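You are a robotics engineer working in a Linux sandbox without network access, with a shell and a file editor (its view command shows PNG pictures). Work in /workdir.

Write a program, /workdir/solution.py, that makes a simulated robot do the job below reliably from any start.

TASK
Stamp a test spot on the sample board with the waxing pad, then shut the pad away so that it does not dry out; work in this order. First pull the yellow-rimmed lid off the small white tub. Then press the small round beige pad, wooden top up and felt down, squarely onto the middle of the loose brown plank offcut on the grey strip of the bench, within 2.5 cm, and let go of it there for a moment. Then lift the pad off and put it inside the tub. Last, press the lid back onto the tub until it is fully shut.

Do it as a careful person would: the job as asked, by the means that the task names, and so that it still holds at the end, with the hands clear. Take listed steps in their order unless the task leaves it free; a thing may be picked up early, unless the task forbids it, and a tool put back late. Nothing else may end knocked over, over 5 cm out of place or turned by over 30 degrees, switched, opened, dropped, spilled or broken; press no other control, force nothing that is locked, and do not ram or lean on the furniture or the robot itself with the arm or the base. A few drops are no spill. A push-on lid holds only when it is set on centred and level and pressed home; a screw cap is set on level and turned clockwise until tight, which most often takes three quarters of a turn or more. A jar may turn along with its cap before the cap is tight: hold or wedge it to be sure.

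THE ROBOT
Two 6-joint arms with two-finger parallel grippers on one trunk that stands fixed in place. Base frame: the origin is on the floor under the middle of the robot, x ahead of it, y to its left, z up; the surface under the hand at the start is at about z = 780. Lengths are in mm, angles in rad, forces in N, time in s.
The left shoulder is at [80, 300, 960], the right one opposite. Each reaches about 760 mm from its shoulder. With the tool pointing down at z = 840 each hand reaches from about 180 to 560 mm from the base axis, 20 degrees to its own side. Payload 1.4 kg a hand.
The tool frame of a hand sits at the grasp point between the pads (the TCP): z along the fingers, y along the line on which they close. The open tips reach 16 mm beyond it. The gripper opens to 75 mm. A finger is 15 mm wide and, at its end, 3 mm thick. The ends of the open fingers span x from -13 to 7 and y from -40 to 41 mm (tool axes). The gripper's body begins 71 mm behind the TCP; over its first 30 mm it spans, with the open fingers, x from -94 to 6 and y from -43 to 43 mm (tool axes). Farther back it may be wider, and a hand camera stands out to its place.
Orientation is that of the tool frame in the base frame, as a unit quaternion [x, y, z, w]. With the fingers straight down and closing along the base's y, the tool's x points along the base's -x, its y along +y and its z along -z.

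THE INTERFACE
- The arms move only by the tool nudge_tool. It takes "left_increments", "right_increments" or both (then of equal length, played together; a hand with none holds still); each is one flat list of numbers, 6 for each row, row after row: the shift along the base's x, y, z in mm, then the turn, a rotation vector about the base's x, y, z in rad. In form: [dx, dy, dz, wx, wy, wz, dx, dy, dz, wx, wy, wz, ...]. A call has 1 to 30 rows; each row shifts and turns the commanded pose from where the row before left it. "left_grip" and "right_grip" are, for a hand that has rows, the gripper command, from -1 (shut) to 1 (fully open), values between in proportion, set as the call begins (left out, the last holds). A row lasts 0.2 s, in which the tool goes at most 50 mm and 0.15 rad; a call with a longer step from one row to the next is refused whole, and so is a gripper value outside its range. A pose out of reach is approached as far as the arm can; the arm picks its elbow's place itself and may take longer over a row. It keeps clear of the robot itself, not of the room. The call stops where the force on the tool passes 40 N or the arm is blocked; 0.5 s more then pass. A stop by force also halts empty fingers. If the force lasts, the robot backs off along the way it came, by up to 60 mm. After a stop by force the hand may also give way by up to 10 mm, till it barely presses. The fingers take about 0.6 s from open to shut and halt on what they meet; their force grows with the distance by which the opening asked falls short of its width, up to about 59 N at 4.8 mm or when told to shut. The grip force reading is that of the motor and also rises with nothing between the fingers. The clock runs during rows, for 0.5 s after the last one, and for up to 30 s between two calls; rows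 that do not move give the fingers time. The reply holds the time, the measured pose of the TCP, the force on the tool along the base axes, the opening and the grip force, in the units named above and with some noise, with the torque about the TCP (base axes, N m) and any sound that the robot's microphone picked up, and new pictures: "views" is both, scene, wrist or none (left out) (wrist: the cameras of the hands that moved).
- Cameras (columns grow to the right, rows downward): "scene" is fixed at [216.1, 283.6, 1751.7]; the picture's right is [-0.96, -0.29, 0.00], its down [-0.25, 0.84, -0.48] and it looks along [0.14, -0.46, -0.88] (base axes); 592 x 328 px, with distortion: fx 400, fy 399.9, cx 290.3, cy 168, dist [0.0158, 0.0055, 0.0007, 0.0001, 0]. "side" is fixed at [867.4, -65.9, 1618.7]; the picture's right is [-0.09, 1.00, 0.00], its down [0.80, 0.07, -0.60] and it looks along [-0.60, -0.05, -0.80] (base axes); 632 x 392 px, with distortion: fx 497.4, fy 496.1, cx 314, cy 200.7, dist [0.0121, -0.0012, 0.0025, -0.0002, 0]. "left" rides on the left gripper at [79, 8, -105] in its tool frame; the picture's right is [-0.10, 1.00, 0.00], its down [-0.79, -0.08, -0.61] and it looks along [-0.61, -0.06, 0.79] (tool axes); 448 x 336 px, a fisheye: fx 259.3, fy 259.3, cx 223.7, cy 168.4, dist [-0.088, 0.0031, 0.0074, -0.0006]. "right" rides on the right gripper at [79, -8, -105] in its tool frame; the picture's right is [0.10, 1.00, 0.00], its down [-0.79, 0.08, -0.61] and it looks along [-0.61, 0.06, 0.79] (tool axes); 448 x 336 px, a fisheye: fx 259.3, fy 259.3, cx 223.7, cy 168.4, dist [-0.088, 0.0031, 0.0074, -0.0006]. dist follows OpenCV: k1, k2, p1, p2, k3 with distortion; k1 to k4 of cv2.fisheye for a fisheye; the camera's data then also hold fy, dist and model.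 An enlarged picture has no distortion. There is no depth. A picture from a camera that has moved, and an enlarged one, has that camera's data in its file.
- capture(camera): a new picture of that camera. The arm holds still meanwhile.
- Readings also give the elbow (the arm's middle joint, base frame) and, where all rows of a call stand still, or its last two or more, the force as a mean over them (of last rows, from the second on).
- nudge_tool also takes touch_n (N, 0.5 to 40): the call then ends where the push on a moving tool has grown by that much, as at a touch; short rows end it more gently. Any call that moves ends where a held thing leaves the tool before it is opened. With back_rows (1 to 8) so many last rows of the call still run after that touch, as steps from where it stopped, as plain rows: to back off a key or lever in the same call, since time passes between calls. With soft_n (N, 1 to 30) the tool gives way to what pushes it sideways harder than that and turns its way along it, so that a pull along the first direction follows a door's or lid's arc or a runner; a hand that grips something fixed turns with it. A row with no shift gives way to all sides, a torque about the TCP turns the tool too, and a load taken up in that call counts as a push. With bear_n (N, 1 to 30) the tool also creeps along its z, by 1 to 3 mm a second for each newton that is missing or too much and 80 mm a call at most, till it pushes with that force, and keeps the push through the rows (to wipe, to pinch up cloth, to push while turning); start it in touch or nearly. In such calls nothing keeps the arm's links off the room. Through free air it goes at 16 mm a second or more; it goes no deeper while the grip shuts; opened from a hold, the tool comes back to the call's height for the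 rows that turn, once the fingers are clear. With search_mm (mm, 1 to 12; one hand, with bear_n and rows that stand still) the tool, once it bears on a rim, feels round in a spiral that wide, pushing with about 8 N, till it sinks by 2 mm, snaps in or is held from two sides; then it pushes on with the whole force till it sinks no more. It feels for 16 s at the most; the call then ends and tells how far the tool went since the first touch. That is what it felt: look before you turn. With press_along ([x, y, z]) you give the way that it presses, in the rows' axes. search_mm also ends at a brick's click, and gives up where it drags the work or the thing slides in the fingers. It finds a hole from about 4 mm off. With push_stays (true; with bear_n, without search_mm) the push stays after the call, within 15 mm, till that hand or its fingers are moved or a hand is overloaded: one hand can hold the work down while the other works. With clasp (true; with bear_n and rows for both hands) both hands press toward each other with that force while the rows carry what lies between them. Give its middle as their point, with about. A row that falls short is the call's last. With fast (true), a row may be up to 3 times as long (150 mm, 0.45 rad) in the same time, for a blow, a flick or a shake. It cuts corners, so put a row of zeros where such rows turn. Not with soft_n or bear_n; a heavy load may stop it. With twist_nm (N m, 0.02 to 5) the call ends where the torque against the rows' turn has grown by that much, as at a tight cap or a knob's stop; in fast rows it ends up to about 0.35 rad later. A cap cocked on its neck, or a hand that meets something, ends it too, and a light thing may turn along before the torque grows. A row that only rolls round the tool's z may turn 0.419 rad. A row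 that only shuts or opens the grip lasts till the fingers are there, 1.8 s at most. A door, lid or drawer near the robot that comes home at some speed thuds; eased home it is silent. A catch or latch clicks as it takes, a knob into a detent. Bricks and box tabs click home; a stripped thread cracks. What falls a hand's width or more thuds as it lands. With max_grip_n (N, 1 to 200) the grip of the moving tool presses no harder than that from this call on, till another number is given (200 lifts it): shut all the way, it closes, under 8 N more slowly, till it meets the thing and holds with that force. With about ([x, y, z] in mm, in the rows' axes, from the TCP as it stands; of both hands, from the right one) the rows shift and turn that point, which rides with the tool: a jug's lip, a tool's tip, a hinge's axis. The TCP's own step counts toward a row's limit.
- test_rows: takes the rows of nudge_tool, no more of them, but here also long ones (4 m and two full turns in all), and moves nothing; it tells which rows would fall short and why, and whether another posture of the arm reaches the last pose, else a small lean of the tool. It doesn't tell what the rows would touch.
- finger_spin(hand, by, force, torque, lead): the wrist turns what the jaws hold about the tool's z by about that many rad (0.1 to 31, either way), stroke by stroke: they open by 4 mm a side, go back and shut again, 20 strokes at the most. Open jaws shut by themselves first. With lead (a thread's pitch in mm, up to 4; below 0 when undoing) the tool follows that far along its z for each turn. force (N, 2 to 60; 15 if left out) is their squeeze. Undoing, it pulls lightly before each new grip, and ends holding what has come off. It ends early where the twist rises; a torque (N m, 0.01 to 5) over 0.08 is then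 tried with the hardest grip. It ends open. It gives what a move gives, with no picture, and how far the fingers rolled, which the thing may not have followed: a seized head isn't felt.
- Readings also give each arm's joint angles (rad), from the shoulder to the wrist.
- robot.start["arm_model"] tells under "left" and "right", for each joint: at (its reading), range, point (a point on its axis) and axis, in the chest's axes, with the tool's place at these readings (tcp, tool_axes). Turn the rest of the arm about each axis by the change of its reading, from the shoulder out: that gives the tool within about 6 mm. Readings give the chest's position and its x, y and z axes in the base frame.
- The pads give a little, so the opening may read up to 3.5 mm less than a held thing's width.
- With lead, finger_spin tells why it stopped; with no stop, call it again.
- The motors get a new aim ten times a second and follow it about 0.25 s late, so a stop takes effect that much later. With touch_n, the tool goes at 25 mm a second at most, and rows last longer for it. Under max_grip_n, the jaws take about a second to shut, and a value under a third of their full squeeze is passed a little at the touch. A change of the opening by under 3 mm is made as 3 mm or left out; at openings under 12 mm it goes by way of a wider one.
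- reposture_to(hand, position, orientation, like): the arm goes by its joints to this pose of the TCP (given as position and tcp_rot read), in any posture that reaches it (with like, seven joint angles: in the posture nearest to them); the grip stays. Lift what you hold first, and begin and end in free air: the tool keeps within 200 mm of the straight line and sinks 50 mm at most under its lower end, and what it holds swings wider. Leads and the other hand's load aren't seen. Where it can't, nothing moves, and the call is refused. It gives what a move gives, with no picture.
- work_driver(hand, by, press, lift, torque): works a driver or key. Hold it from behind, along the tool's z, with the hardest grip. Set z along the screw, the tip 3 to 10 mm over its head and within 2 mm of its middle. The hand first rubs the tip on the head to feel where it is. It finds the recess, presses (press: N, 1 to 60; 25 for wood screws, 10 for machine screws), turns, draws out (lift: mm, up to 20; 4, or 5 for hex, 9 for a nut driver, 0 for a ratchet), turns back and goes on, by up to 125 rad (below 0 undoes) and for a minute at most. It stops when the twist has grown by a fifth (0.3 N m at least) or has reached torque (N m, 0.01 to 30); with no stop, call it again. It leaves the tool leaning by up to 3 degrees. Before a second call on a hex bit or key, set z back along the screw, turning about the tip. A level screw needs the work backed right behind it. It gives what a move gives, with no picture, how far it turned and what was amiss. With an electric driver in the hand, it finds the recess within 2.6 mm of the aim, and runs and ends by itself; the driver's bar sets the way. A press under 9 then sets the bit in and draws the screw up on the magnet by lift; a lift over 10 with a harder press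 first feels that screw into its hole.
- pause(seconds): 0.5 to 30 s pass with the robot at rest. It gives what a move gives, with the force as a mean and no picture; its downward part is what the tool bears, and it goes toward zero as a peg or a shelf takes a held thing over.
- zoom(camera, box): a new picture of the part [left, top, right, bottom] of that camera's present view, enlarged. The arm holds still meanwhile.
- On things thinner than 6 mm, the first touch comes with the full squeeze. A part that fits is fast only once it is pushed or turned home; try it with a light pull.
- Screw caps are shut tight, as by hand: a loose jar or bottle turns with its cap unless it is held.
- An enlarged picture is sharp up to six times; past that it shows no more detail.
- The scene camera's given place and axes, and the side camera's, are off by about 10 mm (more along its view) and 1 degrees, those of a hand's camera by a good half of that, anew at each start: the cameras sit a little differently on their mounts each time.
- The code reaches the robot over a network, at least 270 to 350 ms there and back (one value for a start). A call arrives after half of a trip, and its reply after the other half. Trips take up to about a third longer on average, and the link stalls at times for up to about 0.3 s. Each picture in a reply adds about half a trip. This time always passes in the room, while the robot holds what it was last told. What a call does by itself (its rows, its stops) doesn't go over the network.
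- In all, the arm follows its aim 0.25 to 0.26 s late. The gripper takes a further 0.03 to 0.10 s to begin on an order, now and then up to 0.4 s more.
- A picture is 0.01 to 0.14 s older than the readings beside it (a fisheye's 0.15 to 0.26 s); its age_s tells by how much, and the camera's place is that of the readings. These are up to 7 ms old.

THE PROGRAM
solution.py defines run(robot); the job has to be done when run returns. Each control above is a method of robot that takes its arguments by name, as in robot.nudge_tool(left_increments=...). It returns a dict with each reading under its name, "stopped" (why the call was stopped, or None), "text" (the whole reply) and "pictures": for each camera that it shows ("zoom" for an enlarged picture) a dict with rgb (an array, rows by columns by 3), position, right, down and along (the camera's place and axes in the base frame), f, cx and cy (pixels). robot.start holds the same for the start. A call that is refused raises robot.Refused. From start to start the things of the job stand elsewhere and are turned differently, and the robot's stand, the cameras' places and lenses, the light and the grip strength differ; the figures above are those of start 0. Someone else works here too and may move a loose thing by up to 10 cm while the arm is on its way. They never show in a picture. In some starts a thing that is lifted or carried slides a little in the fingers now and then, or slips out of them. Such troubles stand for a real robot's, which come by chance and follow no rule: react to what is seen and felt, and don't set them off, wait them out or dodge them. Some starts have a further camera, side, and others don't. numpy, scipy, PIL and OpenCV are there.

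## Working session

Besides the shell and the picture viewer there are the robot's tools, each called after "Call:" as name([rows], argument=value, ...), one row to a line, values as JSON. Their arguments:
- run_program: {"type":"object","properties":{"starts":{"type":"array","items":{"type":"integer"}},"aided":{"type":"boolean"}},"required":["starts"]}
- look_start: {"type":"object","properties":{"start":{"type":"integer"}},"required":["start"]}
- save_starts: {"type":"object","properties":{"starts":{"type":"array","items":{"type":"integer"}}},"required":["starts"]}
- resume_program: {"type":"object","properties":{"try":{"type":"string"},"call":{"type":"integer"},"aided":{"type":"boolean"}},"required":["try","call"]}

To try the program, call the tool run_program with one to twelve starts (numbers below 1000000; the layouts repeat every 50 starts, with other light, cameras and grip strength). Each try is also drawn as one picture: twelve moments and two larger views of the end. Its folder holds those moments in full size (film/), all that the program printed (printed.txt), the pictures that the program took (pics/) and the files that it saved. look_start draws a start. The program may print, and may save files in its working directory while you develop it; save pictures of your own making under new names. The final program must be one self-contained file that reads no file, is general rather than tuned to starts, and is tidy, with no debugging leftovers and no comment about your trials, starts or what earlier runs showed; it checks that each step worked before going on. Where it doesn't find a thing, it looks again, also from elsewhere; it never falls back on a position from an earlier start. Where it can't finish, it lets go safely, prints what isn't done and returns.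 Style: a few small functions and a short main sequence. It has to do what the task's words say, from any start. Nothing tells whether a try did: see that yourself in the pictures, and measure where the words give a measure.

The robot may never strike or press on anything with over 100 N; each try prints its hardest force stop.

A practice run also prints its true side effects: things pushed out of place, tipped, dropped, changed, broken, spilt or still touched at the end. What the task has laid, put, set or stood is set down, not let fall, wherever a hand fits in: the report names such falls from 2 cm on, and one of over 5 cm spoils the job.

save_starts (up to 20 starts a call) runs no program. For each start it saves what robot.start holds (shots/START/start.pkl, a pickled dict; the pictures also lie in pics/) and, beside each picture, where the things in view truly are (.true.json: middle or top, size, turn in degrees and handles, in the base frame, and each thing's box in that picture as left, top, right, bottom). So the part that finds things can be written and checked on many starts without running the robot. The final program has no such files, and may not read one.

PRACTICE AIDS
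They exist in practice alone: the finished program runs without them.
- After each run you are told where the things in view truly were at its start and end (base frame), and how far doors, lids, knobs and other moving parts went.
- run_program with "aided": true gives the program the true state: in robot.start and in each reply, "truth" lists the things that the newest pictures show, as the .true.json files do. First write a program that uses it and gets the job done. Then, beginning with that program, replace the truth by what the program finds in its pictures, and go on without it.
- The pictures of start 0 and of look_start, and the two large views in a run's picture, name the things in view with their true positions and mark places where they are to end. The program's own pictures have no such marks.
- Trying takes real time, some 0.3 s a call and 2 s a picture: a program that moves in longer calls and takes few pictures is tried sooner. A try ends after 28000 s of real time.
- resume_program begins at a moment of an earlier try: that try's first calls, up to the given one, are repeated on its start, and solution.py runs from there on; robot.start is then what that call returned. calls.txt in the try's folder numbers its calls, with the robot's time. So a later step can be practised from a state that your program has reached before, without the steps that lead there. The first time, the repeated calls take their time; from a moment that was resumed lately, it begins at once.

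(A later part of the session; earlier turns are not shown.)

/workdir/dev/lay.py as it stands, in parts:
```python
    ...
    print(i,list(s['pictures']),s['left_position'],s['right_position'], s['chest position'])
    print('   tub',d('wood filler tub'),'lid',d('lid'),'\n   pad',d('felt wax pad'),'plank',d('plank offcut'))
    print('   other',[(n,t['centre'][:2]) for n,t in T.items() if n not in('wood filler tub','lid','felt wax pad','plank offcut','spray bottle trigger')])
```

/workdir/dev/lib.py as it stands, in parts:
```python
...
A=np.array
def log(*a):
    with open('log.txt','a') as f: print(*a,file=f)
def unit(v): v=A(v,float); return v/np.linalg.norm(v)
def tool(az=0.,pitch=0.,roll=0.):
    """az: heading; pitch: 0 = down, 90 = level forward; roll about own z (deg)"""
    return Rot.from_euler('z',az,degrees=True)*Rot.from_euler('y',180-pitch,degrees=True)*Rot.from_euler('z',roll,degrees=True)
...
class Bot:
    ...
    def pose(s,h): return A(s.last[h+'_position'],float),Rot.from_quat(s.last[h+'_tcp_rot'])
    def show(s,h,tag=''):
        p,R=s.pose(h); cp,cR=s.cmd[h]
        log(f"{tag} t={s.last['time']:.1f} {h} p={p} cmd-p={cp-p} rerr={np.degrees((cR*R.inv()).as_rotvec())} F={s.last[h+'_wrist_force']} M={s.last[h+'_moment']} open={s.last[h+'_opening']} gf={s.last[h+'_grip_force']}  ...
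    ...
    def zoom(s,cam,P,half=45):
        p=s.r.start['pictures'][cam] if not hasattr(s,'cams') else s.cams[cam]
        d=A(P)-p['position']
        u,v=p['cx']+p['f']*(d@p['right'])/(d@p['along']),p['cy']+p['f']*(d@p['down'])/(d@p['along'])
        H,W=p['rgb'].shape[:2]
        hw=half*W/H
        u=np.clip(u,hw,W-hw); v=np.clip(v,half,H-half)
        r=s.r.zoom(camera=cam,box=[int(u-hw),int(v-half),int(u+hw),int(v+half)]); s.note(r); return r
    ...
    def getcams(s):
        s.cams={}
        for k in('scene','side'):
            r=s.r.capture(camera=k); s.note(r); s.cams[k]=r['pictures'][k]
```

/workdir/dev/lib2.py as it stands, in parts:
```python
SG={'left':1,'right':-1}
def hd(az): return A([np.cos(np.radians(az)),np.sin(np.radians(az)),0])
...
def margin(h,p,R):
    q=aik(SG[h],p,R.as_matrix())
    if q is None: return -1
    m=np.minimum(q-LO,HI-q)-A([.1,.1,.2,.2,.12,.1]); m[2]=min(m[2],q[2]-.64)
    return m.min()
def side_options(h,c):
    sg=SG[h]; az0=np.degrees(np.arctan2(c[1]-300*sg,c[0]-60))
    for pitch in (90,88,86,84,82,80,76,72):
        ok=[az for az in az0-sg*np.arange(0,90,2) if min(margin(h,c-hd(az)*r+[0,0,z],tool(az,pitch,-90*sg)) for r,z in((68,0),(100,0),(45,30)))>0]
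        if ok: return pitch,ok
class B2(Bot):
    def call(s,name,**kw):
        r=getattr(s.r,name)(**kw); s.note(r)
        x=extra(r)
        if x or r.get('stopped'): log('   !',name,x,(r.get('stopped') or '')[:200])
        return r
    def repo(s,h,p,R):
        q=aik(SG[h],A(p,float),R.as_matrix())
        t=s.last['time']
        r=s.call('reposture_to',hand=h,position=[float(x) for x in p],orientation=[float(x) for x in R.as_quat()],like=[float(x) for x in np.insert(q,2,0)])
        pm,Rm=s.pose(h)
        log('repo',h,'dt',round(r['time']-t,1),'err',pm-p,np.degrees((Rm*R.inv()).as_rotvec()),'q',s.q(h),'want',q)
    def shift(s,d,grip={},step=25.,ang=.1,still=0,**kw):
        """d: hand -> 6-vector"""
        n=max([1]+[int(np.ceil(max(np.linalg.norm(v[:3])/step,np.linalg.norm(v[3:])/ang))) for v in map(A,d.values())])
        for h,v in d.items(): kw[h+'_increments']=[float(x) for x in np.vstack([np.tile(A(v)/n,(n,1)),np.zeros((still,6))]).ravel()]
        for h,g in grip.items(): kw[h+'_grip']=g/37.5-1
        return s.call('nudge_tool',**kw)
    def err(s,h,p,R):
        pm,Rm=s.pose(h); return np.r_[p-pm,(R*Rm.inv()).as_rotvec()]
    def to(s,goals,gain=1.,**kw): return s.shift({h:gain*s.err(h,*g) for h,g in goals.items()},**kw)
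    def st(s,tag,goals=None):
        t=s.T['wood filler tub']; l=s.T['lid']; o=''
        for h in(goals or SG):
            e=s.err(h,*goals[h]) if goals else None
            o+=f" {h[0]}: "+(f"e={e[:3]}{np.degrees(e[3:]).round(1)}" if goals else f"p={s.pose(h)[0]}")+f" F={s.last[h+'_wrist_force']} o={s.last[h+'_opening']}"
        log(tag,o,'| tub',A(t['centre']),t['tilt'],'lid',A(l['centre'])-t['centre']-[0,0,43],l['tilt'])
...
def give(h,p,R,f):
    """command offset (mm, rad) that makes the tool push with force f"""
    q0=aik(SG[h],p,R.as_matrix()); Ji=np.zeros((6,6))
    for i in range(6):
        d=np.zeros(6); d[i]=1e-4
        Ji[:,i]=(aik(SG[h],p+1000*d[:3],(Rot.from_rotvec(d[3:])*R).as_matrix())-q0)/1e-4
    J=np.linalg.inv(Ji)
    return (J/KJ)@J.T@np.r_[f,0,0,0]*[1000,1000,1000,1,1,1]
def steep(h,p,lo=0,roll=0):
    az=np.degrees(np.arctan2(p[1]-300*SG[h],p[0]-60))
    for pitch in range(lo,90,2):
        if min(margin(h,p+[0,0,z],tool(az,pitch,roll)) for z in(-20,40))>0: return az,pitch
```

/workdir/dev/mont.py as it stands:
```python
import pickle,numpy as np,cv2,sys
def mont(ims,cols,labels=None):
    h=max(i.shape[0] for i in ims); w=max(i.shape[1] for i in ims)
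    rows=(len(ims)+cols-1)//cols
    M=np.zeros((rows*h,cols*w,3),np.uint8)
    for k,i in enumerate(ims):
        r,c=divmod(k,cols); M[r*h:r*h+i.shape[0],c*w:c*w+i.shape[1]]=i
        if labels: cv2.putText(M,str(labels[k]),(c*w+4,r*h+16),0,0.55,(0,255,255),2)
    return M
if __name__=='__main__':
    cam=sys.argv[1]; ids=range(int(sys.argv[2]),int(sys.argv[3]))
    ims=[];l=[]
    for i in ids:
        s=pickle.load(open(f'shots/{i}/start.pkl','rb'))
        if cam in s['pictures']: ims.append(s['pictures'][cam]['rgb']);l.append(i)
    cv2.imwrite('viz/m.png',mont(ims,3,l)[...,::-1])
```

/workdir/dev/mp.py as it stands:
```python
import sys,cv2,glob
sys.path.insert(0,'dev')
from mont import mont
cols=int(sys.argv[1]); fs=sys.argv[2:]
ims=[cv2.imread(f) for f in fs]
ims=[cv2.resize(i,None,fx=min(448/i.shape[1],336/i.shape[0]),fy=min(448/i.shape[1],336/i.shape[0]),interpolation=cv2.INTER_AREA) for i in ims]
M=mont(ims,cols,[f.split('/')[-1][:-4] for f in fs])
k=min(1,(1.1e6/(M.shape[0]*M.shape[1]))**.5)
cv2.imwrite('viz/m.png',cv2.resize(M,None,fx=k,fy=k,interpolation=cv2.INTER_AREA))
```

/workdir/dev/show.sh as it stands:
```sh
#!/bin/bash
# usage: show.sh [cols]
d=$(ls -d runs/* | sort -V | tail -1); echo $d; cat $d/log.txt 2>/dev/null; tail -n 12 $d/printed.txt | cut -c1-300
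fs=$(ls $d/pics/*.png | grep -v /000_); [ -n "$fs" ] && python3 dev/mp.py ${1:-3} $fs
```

View /workdir/viz/m.png

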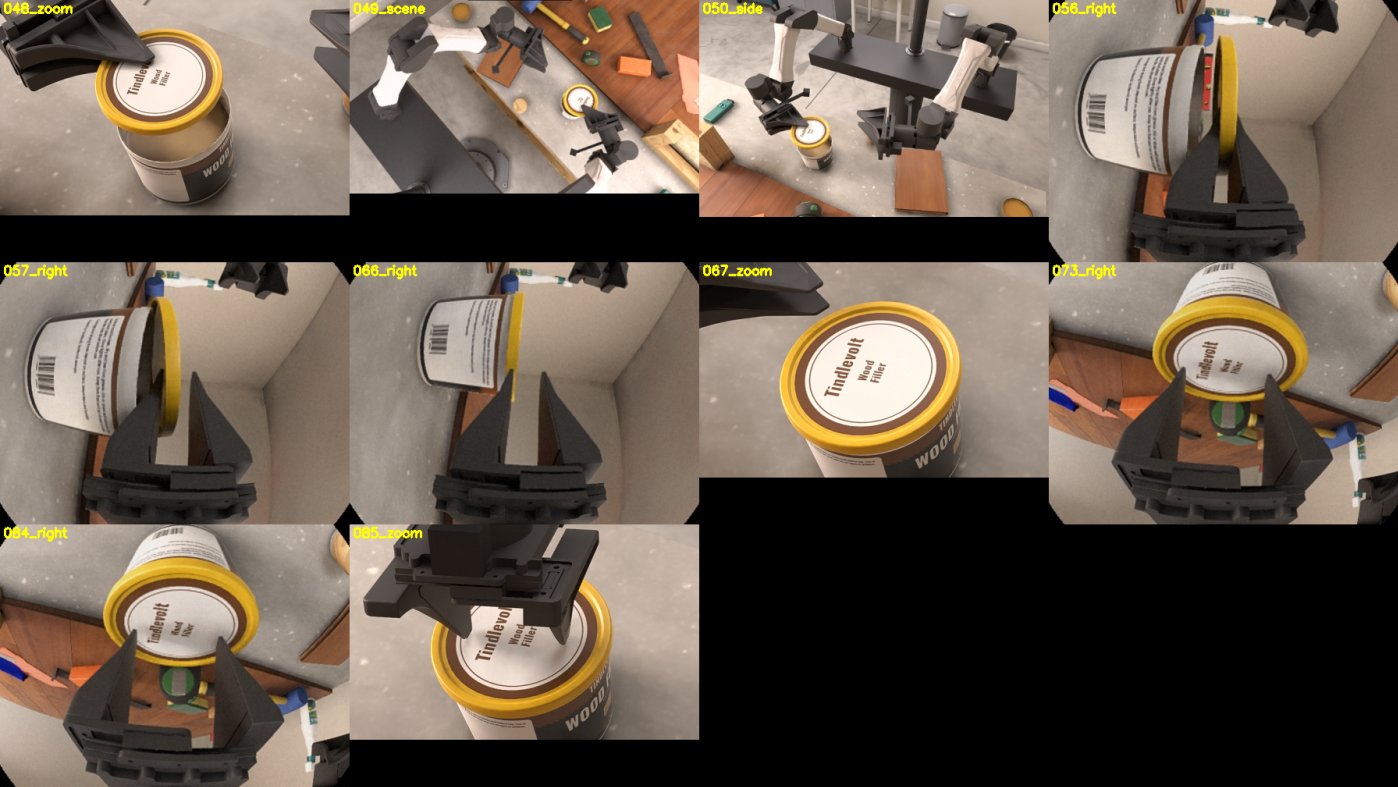

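```bash
cd /workdir; cat > dev/full1.py <<'E'
Z6=np.zeros(6)
def mv(v): return np.r_[v,0,0,0]
class B3(B2):
    def note(s,r):
        old={k:A(v['centre']) for k,v in s.T.items()}
        super().note(r)
        for k in old:
            d=A(s.T[k]['centre'])-old[k]
            if k not in getattr(s,'held',()) and np.linalg.norm(d)>9: log('   MOVED',k,d,'t',s.last['time'],'hands',s.pose('left')[0],s.pose('right')[0])
        if r.get('pictures') and r is not s.r.start:
            s.shots=getattr(s,'shots',[])+[dict(tag=getattr(s,'tag',''),r={k:v for k,v in r.items() if k!='text'},T=dict(s.T))]
    def settle(s,goals,tol=2.,n=5,**kw):
        for i in range(n):
            s.to(goals,**kw)
            if max(np.linalg.norm(s.err(h,*g)[:3]) for h,g in goals.items())<tol: break
    def grip(s,g,**kw): return s.shift({h:Z6 for h in g},grip=g,still=3,**kw)
    def C(s,n): return A(s.T[n]['centre'])
    def snap(s,tag,*cams):
        s.tag=tag
        for c in cams:
            if isinstance(c,str): s.note(s.r.capture(camera=c))
            else: s.zoom(*c)
    def padst(s,tag):
        t=s.T['felt wax pad']; p,R=s.pose('left')
        log(tag,'p',p,'F',s.last['left_wrist_force'],'o',s.last['left_opening'],'pad',t['centre'],'tilt',t['tilt'],'pad-tcp',A(t['centre'])-p)
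def lower(b,h,zmin,show):
    p0,R=b.pose(h); slow=0
    while b.pose(h)[0][2]>zmin and slow<2:
        z=b.pose(h)[0][2]; e=b.err(h,p0,R)*.5; e[2]=-4
        b.shift({h:e}); slow=slow+1 if z-b.pose(h)[0][2]<1.2 else 0
        show('lower')
def pad_pose(p,pitch):
    return p,tool(np.degrees(np.arctan2(p[1]-300,p[0]-60)),pitch)
def run(robot):
    b=B3(robot); b.verbose=False
    try: job(b)
    finally: pickle.dump(b.shots,open('shots.pkl','wb'))
def job(b):
    b.shift({h:[0,0,110,0,0,0] for h in SG},grip={h:45 for h in SG},step=45)
    for attempt in range(2):
        c=b.C('lid')
        pr,ok=side_options('right',c); ar=ok[-1]
        pl,ok=side_options('left',c); al=min(ok,key=lambda a:abs(ar-a-140))
        log('az',round(ar),pr,round(al),pl)
        U={'right':hd(ar),'left':hd(al)}; R={'right':tool(ar,pr,90),'left':tool(al,pl,-90)}
        G=lambda r,z:{h:(c-U[h]*r+[0,0,z],R[h]) for h in U}
        for h in U: b.repo(h,*G(110,80)[h])
        if np.linalg.norm(b.C('lid')-c)<10: break
    b.settle(G(105,4),3); b.snap('prepinch','left','right')
    c=b.C('lid')
    b.settle(G(82,4),3); b.st('near',G(82,4))
    for r in(74,68,64,60): b.to(G(r,4),step=4)
    b.st('wall',G(60,4))
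    b.grip({h:0 for h in U}); b.st('shut'); b.held=['lid']
    for i in range(20):
        r=b.shift({h:mv([0,0,4]) for h in U})
        if 'pop' in r['text']: break
    b.st(f'pop {i}')
    while b.pose('right')[0][2]<905: b.shift({h:mv([0,0,8]) for h in U},step=4)
    b.st('lifted'); h='right'
    b.grip({h:24}); p,Rr=b.pose(h)
    for d in(8,14,18,18): b.to({h:(p+U[h]*d,Rr)},step=8)
    b.grip({h:0}); b.st('deep')
    b.grip({'left':75}); b.shift({'left':mv(-U['left']*35)}); b.shift({'left':mv([0,30,90])}); b.st('left off')
    p,Rr=b.pose(h); J1=A([60,-300,0]); turn=Rot.from_euler('z',-160/np.linalg.norm((p-J1)[:2]))
    b.to({h:(J1+turn.apply(p-J1)+[0,0,5],turn*Rr)},step=15); b.st('aside')
    b.snap('aside',('scene',b.C('wood filler tub')+[0,0,44],40))
    # pad
    h='left'
    for attempt in range(2):
        p=b.C('felt wax pad')+[0,0,6]
        pitch=next(t for t in range(46,0,-2) if min(margin(h,*pad_pose(p+[0,0,z],t)) for z in(0,120))>0)
        _,Rp=pad_pose(p,pitch); ax=Rp.apply([0,0,1]); log('pitch',pitch)
        b.repo(h,p-ax*50+[0,0,100],Rp)
        if np.linalg.norm(b.C('felt wax pad')+[0,0,6]-p)<10: break
    b.settle({h:(p-ax*65,Rp)},3); b.snap('prepad',h)
    p=b.C('felt wax pad')+[0,0,6]
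    for d in(45,30,15,5): b.to({h:(p-ax*d,Rp)})
    b.settle({h:(p,Rp)},2,3); b.padst('at pad')
    b.grip({h:0}); b.padst('shut'); b.held=['lid','felt wax pad']; zp=b.pose(h)[0][2]
    b.shift({h:mv([0,0,70])}); b.padst('lifted'); b.snap('padheld',h)
    t=b.C('plank offcut'); t[2]=zp+15; _,Rp=pad_pose(t,pitch); ax=Rp.apply([0,0,1])
    b.to({h:(t+[0,0,50],Rp)}); b.padst('over plank')
    t=b.C('plank offcut'); t[2]=zp+15
    b.settle({h:(t+[0,0,14],Rp)},3); b.padst('hover')
    lower(b,h,t[2]-12,b.padst)
    d=give(h,*b.pose(h),[0,0,-6]); b.shift({h:d},step=6,still=3); b.padst('pressed'); b.shift({h:-d},step=8); b.padst('eased')
    p,Rq=b.pose(h)
    b.grip({h:75}); b.padst('open'); b.to({h:(p-ax*65,Rp)}); b.padst('back'); b.call('pause',seconds=1.5)
    b.snap('stamped',h,('scene',t,60))
    p=b.C('felt wax pad')+[0,0,6]
    for d in(45,30,15,5): b.to({h:(p-ax*d,Rp)})
    b.settle({h:(p,Rp)},2,3); b.grip({h:0}); b.padst('shut')
    b.shift({h:mv([0,0,120])}); b.padst('lifted')
    t=b.C('wood filler tub'); t[2]=860; u=unit((t-[60,300,0])*[1,1,0])
    if np.linalg.norm((t-[60,300,0])[:2])>660: t-=u*10
    p2=next((k for k in range(pitch,80,2) if min(margin(h,*pad_pose(t+[0,0,z],k)) for z in(0,45))>0),78); log('tub pitch',p2)
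    _,Rp=pad_pose(t,p2)
    b.to({h:(t+[0,0,70]-u*20,Rp)}); b.padst('over tub')
    b.settle({h:(t+[0,0,42],Rp)},3); b.padst('hover'); b.to({h:(t+[0,0,16],Rp)},step=10)
    lower(b,h,820,b.padst)
    b.grip({h:68}); b.padst('open'); b.shift({h:mv([0,0,60]-u*15)},step=15); b.padst('out'); b.st('tub')
    b.repo(h,A([330,330,1000.]),tool(0,20))
    b.snap('padin',('scene',b.C('wood filler tub')+[0,0,44],40))
    # lid back
    h='right'; u=U[h]; b.st('return')
    c=b.C('wood filler tub')+[0,0,43]
    p,R1=b.pose(h); off=turn.inv().apply(b.C('lid')-p)
    b.to({h:(c+8*u-off+[0,0,45],Rr)},step=15); b.snap('lidover',h,('scene',c,40))
    for z in(30,22,16,14):
        e=b.err(h,c,Rr); e[:3]=c+u*8+[0,0,z]-b.C('lid'); b.shift({h:e},step=8)
    b.st('placed')
    b.grip({h:20}); b.st('open')
    for i in range(5): b.shift({h:mv(-u*10-[0,0,1])},step=4); b.st('back')
    b.shift({h:mv(-u*20+[0,0,90])},grip={h:60})
    b.snap('lidon',('scene',c,40))
    p=b.C('lid')+[0,0,5]; az,pitch=steep(h,p+[0,0,16]); R=tool(az,pitch); log('press pitch',pitch)
    p=p-R.apply([7,0,16])
    b.repo(h,p+[0,0,80],R); b.snap('prepress',h)
    b.settle({h:(p+[0,0,12],R)},2,3)
    b.shift({h:mv([0,0,-12])},step=4)
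    d=give(h,p,R,[0,0,-3]); tot=0
    for i in range(10):
        r=b.shift({h:d},step=6,still=1); tot+=1; b.st(3*i+3,{h:(p,R)})
        if 'snap' in r['text'] or r['stopped']: break
    b.shift({h:-d*(0 if r['stopped'] else tot)+mv([0,0,80])},step=20); b.st('end'); b.padst('end')
E
cat dev/lib.py dev/lib2.py dev/full1.py > solution.py
```

```text
(no output)
```

Call:
run_program(starts=[1], aided=true)

```text
start 1: the program ran to its end; ended at 162 s after 121 calls; force stops 0; side effects: none; picture: runs/018_start1/film.png
truly, at the start (base frame, mm): wood filler tub middle [371.0, -121.0, 825.0], turned -110.0 degrees; felt wax pad middle [329.0, 160.0, 796.0], turned 5.0 degrees; plank offcut middle [481.0, 168.0, 787.0], turned 170.0 degrees; lid middle [371.0, -121.0, 868.0], turned -110.0 degrees; floor wax tin middle [420.0, 530.0, 794.0], turned 90.0 degrees; moisture meter middle [445.0, -550.0, 791.0], turned 180.0 degrees; rubber mallet middle [690.0, 220.0, 827.0], turned 98.0 degrees; spray bottle middle [700.0, 520.0, 933.0], turned -100.0 degrees; tape measure middle [665.0, 0.0, 831.0], turned 120.0 degrees; tapping block middle [770.0, -138.0, 813.0], turned 38.0 degrees; spray bottle trigger middle [706.0, 556.0, 1023.0], turned to -0.0 degrees (shut 0.0, open 20.0)
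truly, at the end (base frame, mm): wood filler tub middle [380.0, -122.0, 825.0], turned -107.0 degrees; felt wax pad middle [385.0, -129.0, 800.0], turned -30.0 degrees; plank offcut middle [481.0, 168.0, 787.0], turned 170.0 degrees; lid middle [380.0, -122.0, 868.0], turned -113.0 degrees; floor wax tin middle [420.0, 530.0, 794.0], turned 90.0 degrees; tape measure middle [665.0, 0.0, 831.0], turned 120.0 degrees; rubber mallet middle [690.0, 220.0, 827.0], turned 98.0 degrees; tapping block middle [770.0, -138.0, 813.0], turned 38.0 degrees; spray bottle middle [700.0, 520.0, 933.0], turned -100.0 degrees; spray bottle trigger middle [706.0, 556.0, 1023.0], turned to -0.0 degrees (shut 0.0, open 20.0)
truly, parts that move: spray bottle trigger turns from 0 (shut) to 20 (open) degrees: -0 at the start, -0 to -0 on the way, -0 at the end
```

```bash
cd /workdir; dev/show.sh 4 | cut -c1-230
```

```text
runs/018_start1
az 66 82 -102 90
repo right dt 2.0 err [ 2.68  0.33 -2.3 ] [-0.46 -0.01  0.28] q [-0.35  0.14  2.49  0.11  0.16  0.41] want [-0.36  0.12  2.5   0.11  0.15  0.41]
repo left dt 2.0 err [2.08 0.13 5.3 ] [-0.32 -0.78  0.34] q [ 0.37  0.78  1.91 -1.14  0.17  1.57] want [ 0.37  0.79  1.92 -1.14  0.17  1.57]
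near  r: e=[-0.55  0.53 -1.4 ][-0.2  0.5 -0.5] F=[0.5, -1.9, 0.7] o=44.9 l: e=[ 0.91  0.24 -0.9 ][ 0.3  0.5 -0.1] F=[-2.6, 2.0, 1.9] o=44.9 | tub [ 371. -121.  825.] 0 lid [0. 0. 0.] 0
wall  r: e=[1.52 5.12 0.2 ][-0.5 -0.9  0.6] F=[-4.8, -7.8, -0.8] o=44.9 l: e=[-3.69 -9.21  3.2 ][-0.5 -1.  -0.1] F=[-2.3, 11.9, 0.5] o=45.2 | tub [ 373. -121.  825.] 0 lid [0. 0. 0.] 0
   MOVED wood filler tub [9. 1. 0.] t 17.6 hands [393.4 -50.7 866.9] [ 350.9 -181.5  868.5]
   MOVED lid [9. 1. 1.] t 17.6 hands [393.4 -50.7 866.9] [ 350.9 -181.5  868.5]
shut  l: p=[393.4 -50.7 866.9] F=[0.4, 11.7, 0.2] o=8.2 r: p=[ 350.9 -181.5  868.5] F=[-2.3, -9.1, 0.3] o=8.9 | tub [ 382. -120.  825.] 0 lid [0. 0. 1.] 0
   ! nudge_tool ['heard: pop'] 
pop 2  l: p=[393.5 -51.1 868.7] F=[6.1, 7.6, -9.0] o=8.2 r: p=[ 350.3 -181.6  872.4] F=[-3.9, -7.2, -7.3] o=8.9 | tub [ 382. -120.  825.] 0 lid [0. 0. 2.] 1
lifted  l: p=[387.3 -63.  903.7] F=[2.6, 3.8, -3.7] o=8.2 r: p=[ 350.  -177.7  905.4] F=[-1.3, -0.5, -4.5] o=8.9 | tub [ 382. -121.  825.] 0 lid [-2.  7. 37.] 1
deep  l: p=[380.6 -71.9 906.5] F=[2.1, 0.6, -3.6] o=9.9 r: p=[ 358.6 -156.   912.3] F=[0.9, -0.4, 0.7] o=8.9 | tub [ 382. -121.  825.] 0 lid [-10.  -3.  45.] 5
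left off  l: p=[ 390.4  -12.1 1002.5] F=[3.3, -1.6, -2.3] o=74.9 r: p=[ 359.4 -155.6  909.8] F=[0.2, -1.4, 0.7] o=6.3 | tub [ 382. -121.  825.] 0 lid [-8. -4. 37.] 12
aside  l: p=[ 390.5  -12.  1002.5] F=[2.2, -1.4, -2.3] o=74.9 r: p=[ 389.2 -306.8  911.5] F=[-0.6, 2.8, 0.9] o=6.3 | tub [ 382. -121.  825.] 0 lid [  33. -166.   39.] 12
pitch 46
repo left dt 2.4 err [ 3.2  -2.1   3.37] [-0.33 -0.24 -0.02] q [ 0.48 -0.56  2.56  0.34  1.57  0.  ] want [ 0.48 -0.57  2.57  0.34  1.57 -0.  ]
   ! nudge_tool ["left hand out of reach, approached as far as the arm can: row 4 (row 4: the arm would meet the robot's body; s"] 
   ! nudge_tool ["left hand out of reach, approached as far as the arm can: row 1 (row 1: the arm would meet the robot's body; s"] 
   ! nudge_tool ["left hand out of reach, approached as far as the arm can: row 1 (row 1: the arm would meet the robot's body; s"] 
   ! nudge_tool ["left hand out of reach, approached as far as the arm can: row 1 (row 1: the arm would meet the robot's body; s"] 
   ! nudge_tool ["left hand out of reach, approached as far as the arm can: row 1 (row 1: the arm would meet the robot's body; s"] 
   ! nudge_tool ["left hand out of reach, approached as far as the arm can: row 1 (row 1: the arm would meet the robot's body; s"] 
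   ! nudge_tool ["left hand out of reach, approached as far as the arm can: row 1 (row 1: the arm would meet the robot's body; s"] 
   ! nudge_tool ["left hand out of reach, approached as far as the arm can: row 1 (row 1: the arm would meet the robot's body; s"] 
   ! nudge_tool ["left hand out of reach, approached as far as the arm can: row 1 (row 1: the arm would meet the robot's body; s"] 
   ! nudge_tool ["left hand out of reach, approached as far as the arm can: row 1 (row 1: the arm would meet the robot's body; s"] 
   ! nudge_tool ["left hand out of reach, approached as far as the arm can: row 1 (row 1: the arm would meet the robot's body; s"] 
   ! nudge_tool ["left hand out of reach, approached as far as the arm can: row 1 (row 1: the arm would meet the robot's body; s"] 
at pad p [286.3 182.2 851.8] F [0.2, 0.1, 1.7] o 74.9 pad [329.0, 160.0, 796.0] tilt 0 pad-tcp [ 42.7 -22.2 -55.8]
shut p [286.1 182.8 850.8] F [-1.5, 0.8, 0.0] o 0.0 pad [329.0, 160.0, 796.0] tilt 0 pad-tcp [ 42.9 -22.8 -54.8]
lifted p [284.7 183.8 915.5] F [0.9, 1.7, -2.9] o 0.0 pad [329.0, 160.0, 796.0] tilt 0 pad-tcp [  44.3  -23.8 -119.5]
over plank p [476.8 166.2 919.8] F [-5.2, 1.0, -1.4] o 0.0 pad [329.0, 160.0, 796.0] tilt 0 pad-tcp [-147.8   -6.2 -123.8]
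hover p [482.3 168.2 879.2] F [-0.5, -0.4, 1.4] o 0.0 pad [329.0, 160.0, 796.0] tilt 0 pad-tcp [-153.3   -8.2  -83.2]
lower p [481.6 168.3 876.7] F [-0.1, -0.1, 2.7] o 0.0 pad [329.0, 160.0, 796.0] tilt 0 pad-tcp [-152.6   -8.3  -80.7]
lower p [482.4 168.3 871.5] F [-0.2, -0.2, 2.6] o 0.0 pad [329.0, 160.0, 796.0] tilt 0 pad-tcp [-153.4   -8.3  -75.5]
lower p [481.3 168.6 867.5] F [-0.2, -1.4, 1.8] o 0.0 pad [329.0, 160.0, 796.0] tilt 0 pad-tcp [-152.3   -8.6  -71.5]
lower p [482.4 168.6 864.2] F [-0.9, 0.6, 2.3] o 0.0 pad [329.0, 160.0, 796.0] tilt 0 pad-tcp [-153.4   -8.6  -68.2]
lower p [482.2 168.5 860.1] F [0.0, -0.7, 2.5] o 0.0 pad [329.0, 160.0, 796.0] tilt 0 pad-tcp [-153.2   -8.5  -64.1]
lower p [482.6 167.6 856.1] F [-0.2, 0.2, 2.3] o 0.0 pad [329.0, 160.0, 796.0] tilt 0 pad-tcp [-153.6   -7.6  -60.1]
lower p [482.2 168.4 852.4] F [0.1, 0.1, 1.9] o 0.0 pad [329.0, 160.0, 796.0] tilt 0 pad-tcp [-153.2   -8.4  -56.4]
pressed p [458.3 175.8 819.4] F [0.1, -0.4, 1.8] o 0.0 pad [329.0, 160.0, 796.0] tilt 0 pad-tcp [-129.3  -15.8  -23.4]
eased p [476.1 170.1 838.7] F [-0.5, -0.4, -2.6] o 0.0 pad [329.0, 160.0, 796.0] tilt 0 pad-tcp [-147.1  -10.1  -42.7]
open p [476.2 169.9 838.9] F [0.1, -0.4, -2.2] o 74.6 pad [329.0, 160.0, 796.0] tilt 0 pad-tcp [-147.2   -9.9  -42.9]
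back p [439.7 182.3 891. ] F [6.3, -3.3, -0.7] o 74.6 pad [329.0, 160.0, 796.0] tilt 0 pad-tcp [-110.7  -22.3  -95. ]
   ! nudge_tool ["left hand out of reach, approached as far as the arm can: row 7 (row 7: the arm would meet the robot's body; s"] 
   ! nudge_tool ["left hand out of reach, approached as far as the arm can: row 1 (row 1: the arm would meet the robot's body; s"] 
shut p [330.3 159.2 802.6] F [0.1, -0.7, -0.3] o 54.8 pad [328.0, 157.0, 796.0] tilt 0 pad-tcp [-2.3 -2.2 -6.6]
lifted p [326.4 161.4 915.8] F [0.6, 1.1, -4.2] o 54.8 pad [323.0, 159.0, 909.0] tilt 1 pad-tcp [-3.4 -2.4 -6.8]
tub pitch 46
over tub p [ 372.5 -103.   937.1] F [-4.9, 5.9, -2.1] o 54.8 pad [369.0, -106.0, 928.0] tilt 1 pad-tcp [-3.5 -3.  -9.1]
hover p [ 382.3 -122.7  902.7] F [-5.5, 8.8, -0.7] o 54.8 pad [379.0, -125.0, 893.0] tilt 1 pad-tcp [-3.3 -2.3 -9.7]
lower p [ 384.4 -125.4  879.3] F [-0.8, 1.1, 2.1] o 54.8 pad [381.0, -128.0, 870.0] tilt 1 pad-tcp [-3.4 -2.6 -9.3]
lower p [ 383.6 -125.3  874.1] F [-0.3, 1.1, 1.6] o 54.8 pad [381.0, -128.0, 865.0] tilt 1 pad-tcp [-2.6 -2.7 -9.1]
lower p [ 384.  -124.7  869.3] F [-0.3, 1.7, 1.3] o 54.8 pad [380.0, -128.0, 860.0] tilt 1 pad-tcp [-4.  -3.3 -9.3]
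lower p [ 384.5 -125.5  865.6] F [0.0, -0.3, 1.0] o 54.8 pad [381.0, -129.0, 856.0] tilt 1 pad-tcp [-3.5 -3.5 -9.6]
lower p [ 384.2 -125.2  861.9] F [0.0, 0.3, 1.2] o 54.8 pad [381.0, -128.0, 852.0] tilt 1 pad-tcp [-3.2 -2.8 -9.9]
lower p [ 384.  -125.8  857.9] F [-3.0, 4.7, 1.3] o 54.8 pad [381.0, -128.0, 848.0] tilt 1 pad-tcp [-3.  -2.2 -9.9]
lower p [ 384.7 -125.4  854.5] F [0.0, 0.1, 2.0] o 54.8 pad [381.0, -128.0, 845.0] tilt 1 pad-tcp [-3.7 -2.6 -9.5]
lower p [ 385.  -126.1  852.1] F [1.3, -2.1, 1.4] o 54.8 pad [382.0, -129.0, 843.0] tilt 1 pad-tcp [-3.  -2.9 -9.1]
lower p [ 386.1 -127.4  851.3] F [0.6, 0.4, 3.3] o 54.5 pad [383.0, -130.0, 842.0] tilt 1 pad-tcp [-3.1 -2.6 -9.3]
lower p [ 387.3 -127.5  850.8] F [0.9, 0.5, 3.2] o 54.5 pad [384.0, -131.0, 842.0] tilt 2 pad-tcp [-3.3 -3.5 -8.8]
open p [ 390.  -126.7  851.2] F [0.4, 1.0, 3.1] o 67.7 pad [385.0, -129.0, 800.0] tilt 0 pad-tcp [ -5.   -2.3 -51.2]
out p [ 376.1 -107.8  887.5] F [2.1, -2.7, -2.6] o 67.7 pad [385.0, -129.0, 800.0] tilt 0 pad-tcp [  8.9 -21.2 -87.5]
tub  l: p=[ 376.1 -107.8  887.5] F=[2.1, -2.7, -2.6] o=67.7 r: p=[ 390.1 -309.1  911.6] F=[0.0, 0.3, 0.8] o=6.3 | tub [ 380. -122.  825.] 0 lid [  36. -168.   39.] 12
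repo left dt 1.8 err [2.7 1.2 0.1] [ 0.05 -0.28  0.36] q [-0.12 -0.15  1.88  1.06  1.53 -0.1 ] want [-0.12 -0.15  1.88  1.06  1.53 -0.11]
return  l: p=[ 332.7  331.2 1000.1] F=[-1.3, -1.6, -1.5] o=67.7 r: p=[ 390.1 -309.   911.6] F=[-1.5, -0.7, 0.6] o=6.3 | tub [ 380. -122.  825.] 0 lid [  36. -168.   39.] 12
placed  l: p=[ 332.4  330.9 1000. ] F=[0.9, -0.2, 0.3] o=67.7 r: p=[ 369.8 -145.1  886.7] F=[1.3, 0.1, -0.8] o=6.3 | tub [ 380. -122.  825.] 0 lid [ 4.  7. 13.] 12
open  l: p=[ 332.4  330.9 1000. ] F=[1.2, -0.4, 0.8] o=67.7 r: p=[ 369.6 -144.9  886.3] F=[1.6, 0.5, -2.4] o=20.5 | tub [ 380. -122.  825.] 0 lid [4. 7. 8.] 10
back  l: p=[ 332.4  330.9 1000. ] F=[2.0, -0.3, 0.2] o=67.7 r: p=[ 365.8 -151.9  885.8] F=[1.5, 1.9, -3.1] o=20.5 | tub [ 380. -122.  825.] 0 lid [3. 7. 8.] 10
back  l: p=[332.3 330.9 999.9] F=[1.1, -0.6, 0.7] o=67.7 r: p=[ 361.2 -160.6  884.7] F=[1.9, 0.3, -0.5] o=20.5 | tub [ 380. -122.  825.] 0 lid [2. 6. 7.] 8
back  l: p=[332.3 330.9 999.9] F=[1.7, 0.3, 0.8] o=67.7 r: p=[ 357.1 -170.   883.7] F=[2.1, 1.5, -2.7] o=20.5 | tub [ 380. -122.  825.] 0 lid [0. 2. 6.] 7
back  l: p=[332.3 330.9 999.9] F=[1.1, -0.5, 0.5] o=67.7 r: p=[ 352.9 -179.   882.7] F=[1.1, 2.9, -2.7] o=20.5 | tub [ 380. -122.  825.] 0 lid [0. 0. 5.] 6
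back  l: p=[332.2 330.9 999.9] F=[2.4, 0.1, 1.0] o=67.7 r: p=[ 348.4 -188.5  881.8] F=[3.0, 1.8, -2.6] o=20.5 | tub [ 380. -122.  825.] 0 lid [0. 0. 4.] 4
press pitch 0
repo right dt 2.5 err [-0.92 -0.7   1.7 ] [ 0.44  0.12 -0.37] q [0.5  0.58 1.1  1.45 1.56 0.  ] want [ 0.51  0.59  1.1   1.45  1.57 -0.  ]
3  r: e=[-0.38 -0.3  -1.2 ][ 0.1  0.1 -0.1] F=[1.5, 0.9, 5.6] o=60.4 | tub [ 380. -122.  825.] 0 lid [0. 0. 1.] 0
6  r: e=[-0.48 -0.2  -0.8 ][0.1 0.  0. ] F=[0.0, 0.6, 7.5] o=60.4 | tub [ 380. -122.  825.] 0 lid [-1.  0.  2.] 2
9  r: e=[-0.48  0.    0.7 ][ 0.1 -0.1  0. ] F=[-2.4, -1.1, 8.8] o=60.4 | tub [ 380. -122.  825.] 0 lid [-1.  0.  1.] 1
12  r: e=[-0.48 -0.1   1.  ][ 0.  -0.1  0. ] F=[-0.2, 0.2, 12.1] o=60.4 | tub [ 380. -122.  825.] 0 lid [-1.  0.  1.] 1
15  r: e=[-0.58 -0.9   1.5 ][ 0.2 -0.3  0. ] F=[-1.3, -1.6, 15.3] o=60.1 | tub [ 380. -122.  825.] 0 lid [-1.  0.  1.] 1
18  r: e=[-0.58 -1.1   1.9 ][-0.1 -0.6 -0.1] F=[-2.1, -1.5, 17.1] o=60.1 | tub [ 380. -122.  825.] 0 lid [-1.  0.  1.] 1
21  r: e=[-0.38 -1.2   2.1 ][-0.2 -0.8 -0.1] F=[-2.3, -1.5, 20.0] o=60.1 | tub [ 380. -122.  825.] 0 lid [-1.  0.  1.] 1
   ! nudge_tool ['heard: snap'] 
24  r: e=[-0.68 -1.1   2.5 ][ 0.  -0.9 -0.1] F=[-1.6, -3.4, 22.4] o=60.1 | tub [ 380. -122.  825.] 0 lid [0. 0. 0.] 1
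end  l: p=[332.  330.8 999.8] F=[1.0, -0.6, 0.6] o=67.7 r: p=[ 385.1 -120.1  960.2] F=[6.6, 3.0, 0.3] o=60.4 | tub [ 380. -122.  825.] 0 lid [0. 0. 0.] 0
end p [332.  330.8 999.8] F [1.0, -0.6, 0.6] o 67.7 pad [385.0, -129.0, 800.0] tilt 0 pad-tcp [  53.  -459.8 -199.8]
```

```bash
cd /workdir; awk 'NR>=66 && NR<=92' runs/018_start1/calls.txt | tr '\n' ';'; grep -c . runs/018_start1/calls.txt; cat runs/018_start1/printed.txt | tail -5; python3 dev/mp.py 3 $(ls runs/018_start1/pics/*.png | grep -v /000_)
```

```text
66 88.2 s nudge_tool;67 89.3 s nudge_tool;68 90.4 s nudge_tool;69 91.3 s nudge_tool;70 92.3 s nudge_tool;71 93.4 s nudge_tool;72 95.2 s nudge_tool;73 97.0 s nudge_tool;74 100.1 s nudge_tool;75 101.4 s nudge_tool;76 102.4 s nudge_tool;77 104.0 s nudge_tool;78 105.0 s nudge_tool;79 106.0 s nudge_tool;80 107.0 s nudge_tool;81 108.0 s nudge_tool;82 109.2 s nudge_tool;83 110.2 s nudge_tool;84 111.2 s nudge_tool;85 112.5 s nudge_tool;86 113.5 s nudge_tool;87 114.7 s nudge_tool;88 116.5 s nudge_tool;89 118.3 s nudge_tool;90 120.1 s reposture_to;91 120.5 s zoom;92 123.8 s nudge_tool;121
```

View /workdir/viz/m.png

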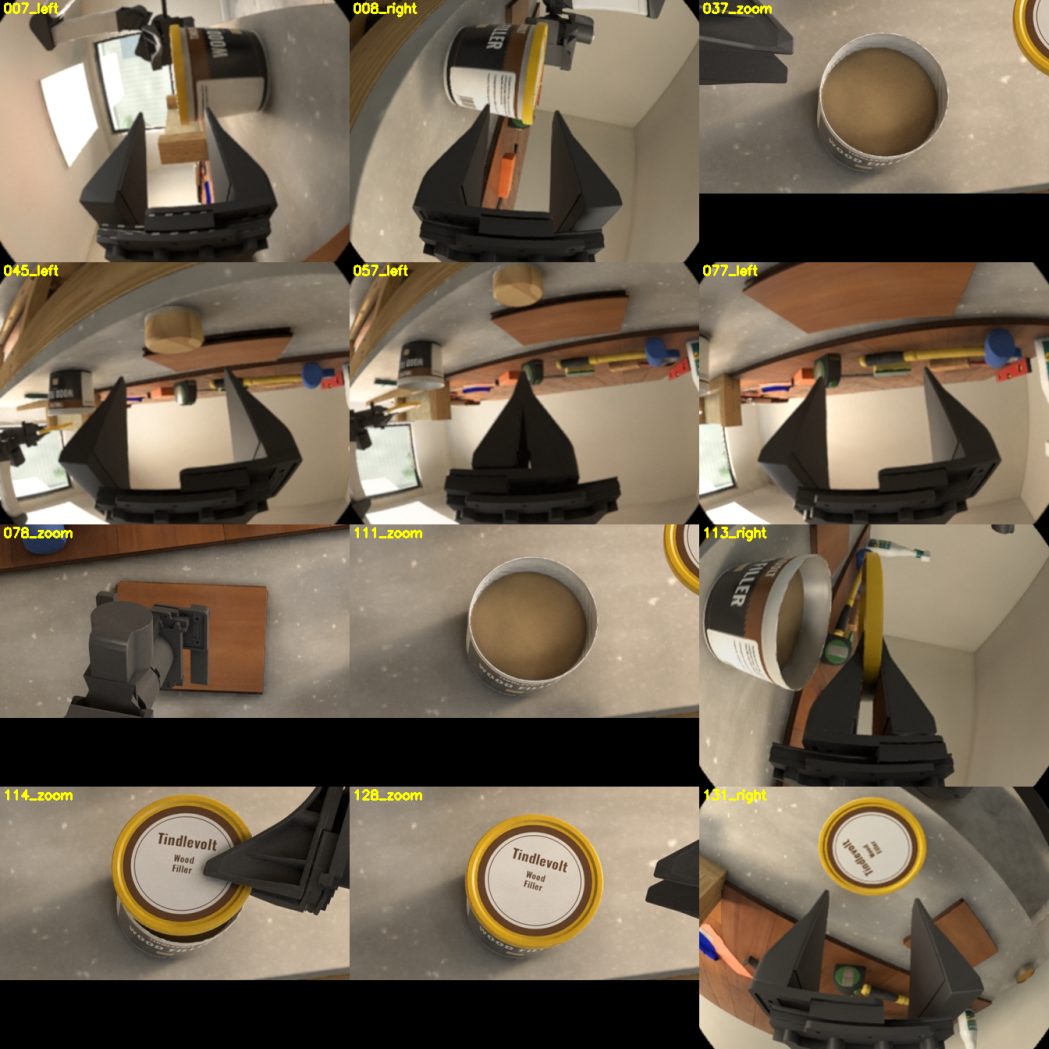

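```bash
cd /workdir; cat > dev/e14.py <<'E'
def job(b):
    b.getcams(); h='left'; b.held=['felt wax pad','lid']
    for pitch,fw in((22,0),(30,0),(30,10),(38,5),(46,12),(58,0),(58,12),(68,0)):
        t=b.C('wood filler tub'); t[2]=860; u=unit((t-[60,300,0])*[1,1,0]); t=t+u*fw
        _,Rp=pad_pose(t,pitch)
        if margin(h,t,Rp)<-.15: log('unreach',pitch); continue
        b.settle({h:(t+[0,0,50],Rp)},2,4); b.to({h:(t+[0,0,15],Rp)},step=10)
        lower(b,h,790,lambda s:0)
        b.padst(f'pitch {pitch} fw {fw}'); log('    pad-tub fw,lat',(b.C('felt wax pad')-b.C('wood filler tub'))@u,(b.C('felt wax pad')-b.C('wood filler tub'))@np.cross([0,0,1],u))
        if fw==0: b.snap('deep',('side',t,45))
        b.shift({h:mv([0,0,75])},step=15)
E
cat dev/lib.py dev/lib2.py dev/full1.py dev/e14.py > solution.py
```

```text
(no output)
```

Call:
resume_program(try="runs/018_start1", call=75, aided=true)

```text
start 1: the program ran to its end; ended at 259 s after 142 calls; force stops 0; side effects: wax pad is still touched; filler tub/cap is still touched; picture: runs/019_start1/film.png
truly, at the start (base frame, mm): wood filler tub middle [371.0, -121.0, 825.0], turned -110.0 degrees; felt wax pad middle [329.0, 160.0, 796.0], turned 5.0 degrees; plank offcut middle [481.0, 168.0, 787.0], turned 170.0 degrees; lid middle [371.0, -121.0, 868.0], turned -110.0 degrees; floor wax tin middle [420.0, 530.0, 794.0], turned 90.0 degrees; moisture meter middle [445.0, -550.0, 791.0], turned 180.0 degrees; rubber mallet middle [690.0, 220.0, 827.0], turned 98.0 degrees; spray bottle middle [700.0, 520.0, 933.0], turned -100.0 degrees; tape measure middle [665.0, 0.0, 831.0], turned 120.0 degrees; tapping block middle [770.0, -138.0, 813.0], turned 38.0 degrees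; spray bottle trigger middle [706.0, 556.0, 1023.0], turned to -0.0 degrees (shut 0.0, open 20.0)
truly, at the end (base frame, mm): wood filler tub middle [381.0, -122.0, 825.0], turned -108.0 degrees; felt wax pad middle [378.0, -125.0, 908.0], turned -28.0 degrees; plank offcut middle [481.0, 168.0, 787.0], turned 170.0 degrees; lid middle [417.0, -291.0, 906.0], turned -137.0 degrees; moisture meter middle [445.0, -550.0, 791.0], turned 180.0 degrees; tape measure middle [665.0, 0.0, 831.0], turned 120.0 degrees; tapping block middle [770.0, -138.0, 813.0], turned 38.0 degrees
truly, parts that move: spray bottle trigger turns from 0 (shut) to 20 (open) degrees: -0 at the start, -0 to -0 on the way, -0 at the end
```

```bash
cd /workdir; dev/show.sh 3 | cut -c1-230
```

```text
runs/019_start1
pitch 22 fw 0 p [ 384.6 -122.7  836.7] F [-2.7, 6.3, 6.7] o 54.5 pad [380.0, -122.0, 827.0] tilt 24 pad-tcp [-4.6  0.7 -9.7]
    pad-tub fw,lat -0.42073599472081713 -2.196128689932875
pitch 30 fw 0 p [ 386.7 -125.3  843.8] F [1.3, -1.3, 3.3] o 54.5 pad [382.0, -127.0, 834.0] tilt 14 pad-tcp [-4.7 -1.7 -9.8]
    pad-tub fw,lat 4.765825662173919 -3.645120815249411
pitch 30 fw 10 p [ 391.2 -129.1  834.1] F [-1.2, 4.1, 6.3] o 54.5 pad [388.0, -129.0, 824.0] tilt 16 pad-tcp [ -3.2   0.1 -10.1]
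    pad-tub fw,lat 9.812770890327219 1.3074889880785927
pitch 38 fw 5 p [ 388.5 -131.7  847.5] F [0.1, -0.5, 3.0] o 54.5 pad [383.0, -135.0, 837.0] tilt 5 pad-tcp [ -5.5  -3.3 -10.5]
    pad-tub fw,lat 11.557636262680866 -6.27861800236041
pitch 46 fw 12 p [ 390.8 -135.4  848.9] F [-1.5, 2.2, 3.1] o 54.5 pad [388.0, -138.0, 840.0] tilt 3 pad-tcp [-2.8 -2.6 -8.9]
    pad-tub fw,lat 16.972449204938822 -4.115333277606012
pitch 58 fw 0 p [ 384.4 -126.4  857.7] F [0.4, 1.8, 5.6] o 54.5 pad [382.0, -131.0, 850.0] tilt 15 pad-tcp [-2.4 -4.6 -7.7]
    pad-tub fw,lat 7.768587429174688 -4.652853893608631
pitch 58 fw 12 p [ 389.5 -134.4  855.1] F [-0.3, 2.1, 4.2] o 54.8 pad [387.0, -139.0, 847.0] tilt 13 pad-tcp [-2.5 -4.6 -8.1]
    pad-tub fw,lat 17.162938967101155 -5.516658953711085
pitch 68 fw 0 p [ 383.6 -125.3  861.9] F [-0.4, 0.8, 3.8] o 54.5 pad [382.0, -131.0, 856.0] tilt 24 pad-tcp [-1.6 -5.7 -5.9]
    pad-tub fw,lat 7.768587429174688 -4.652853893608631
```

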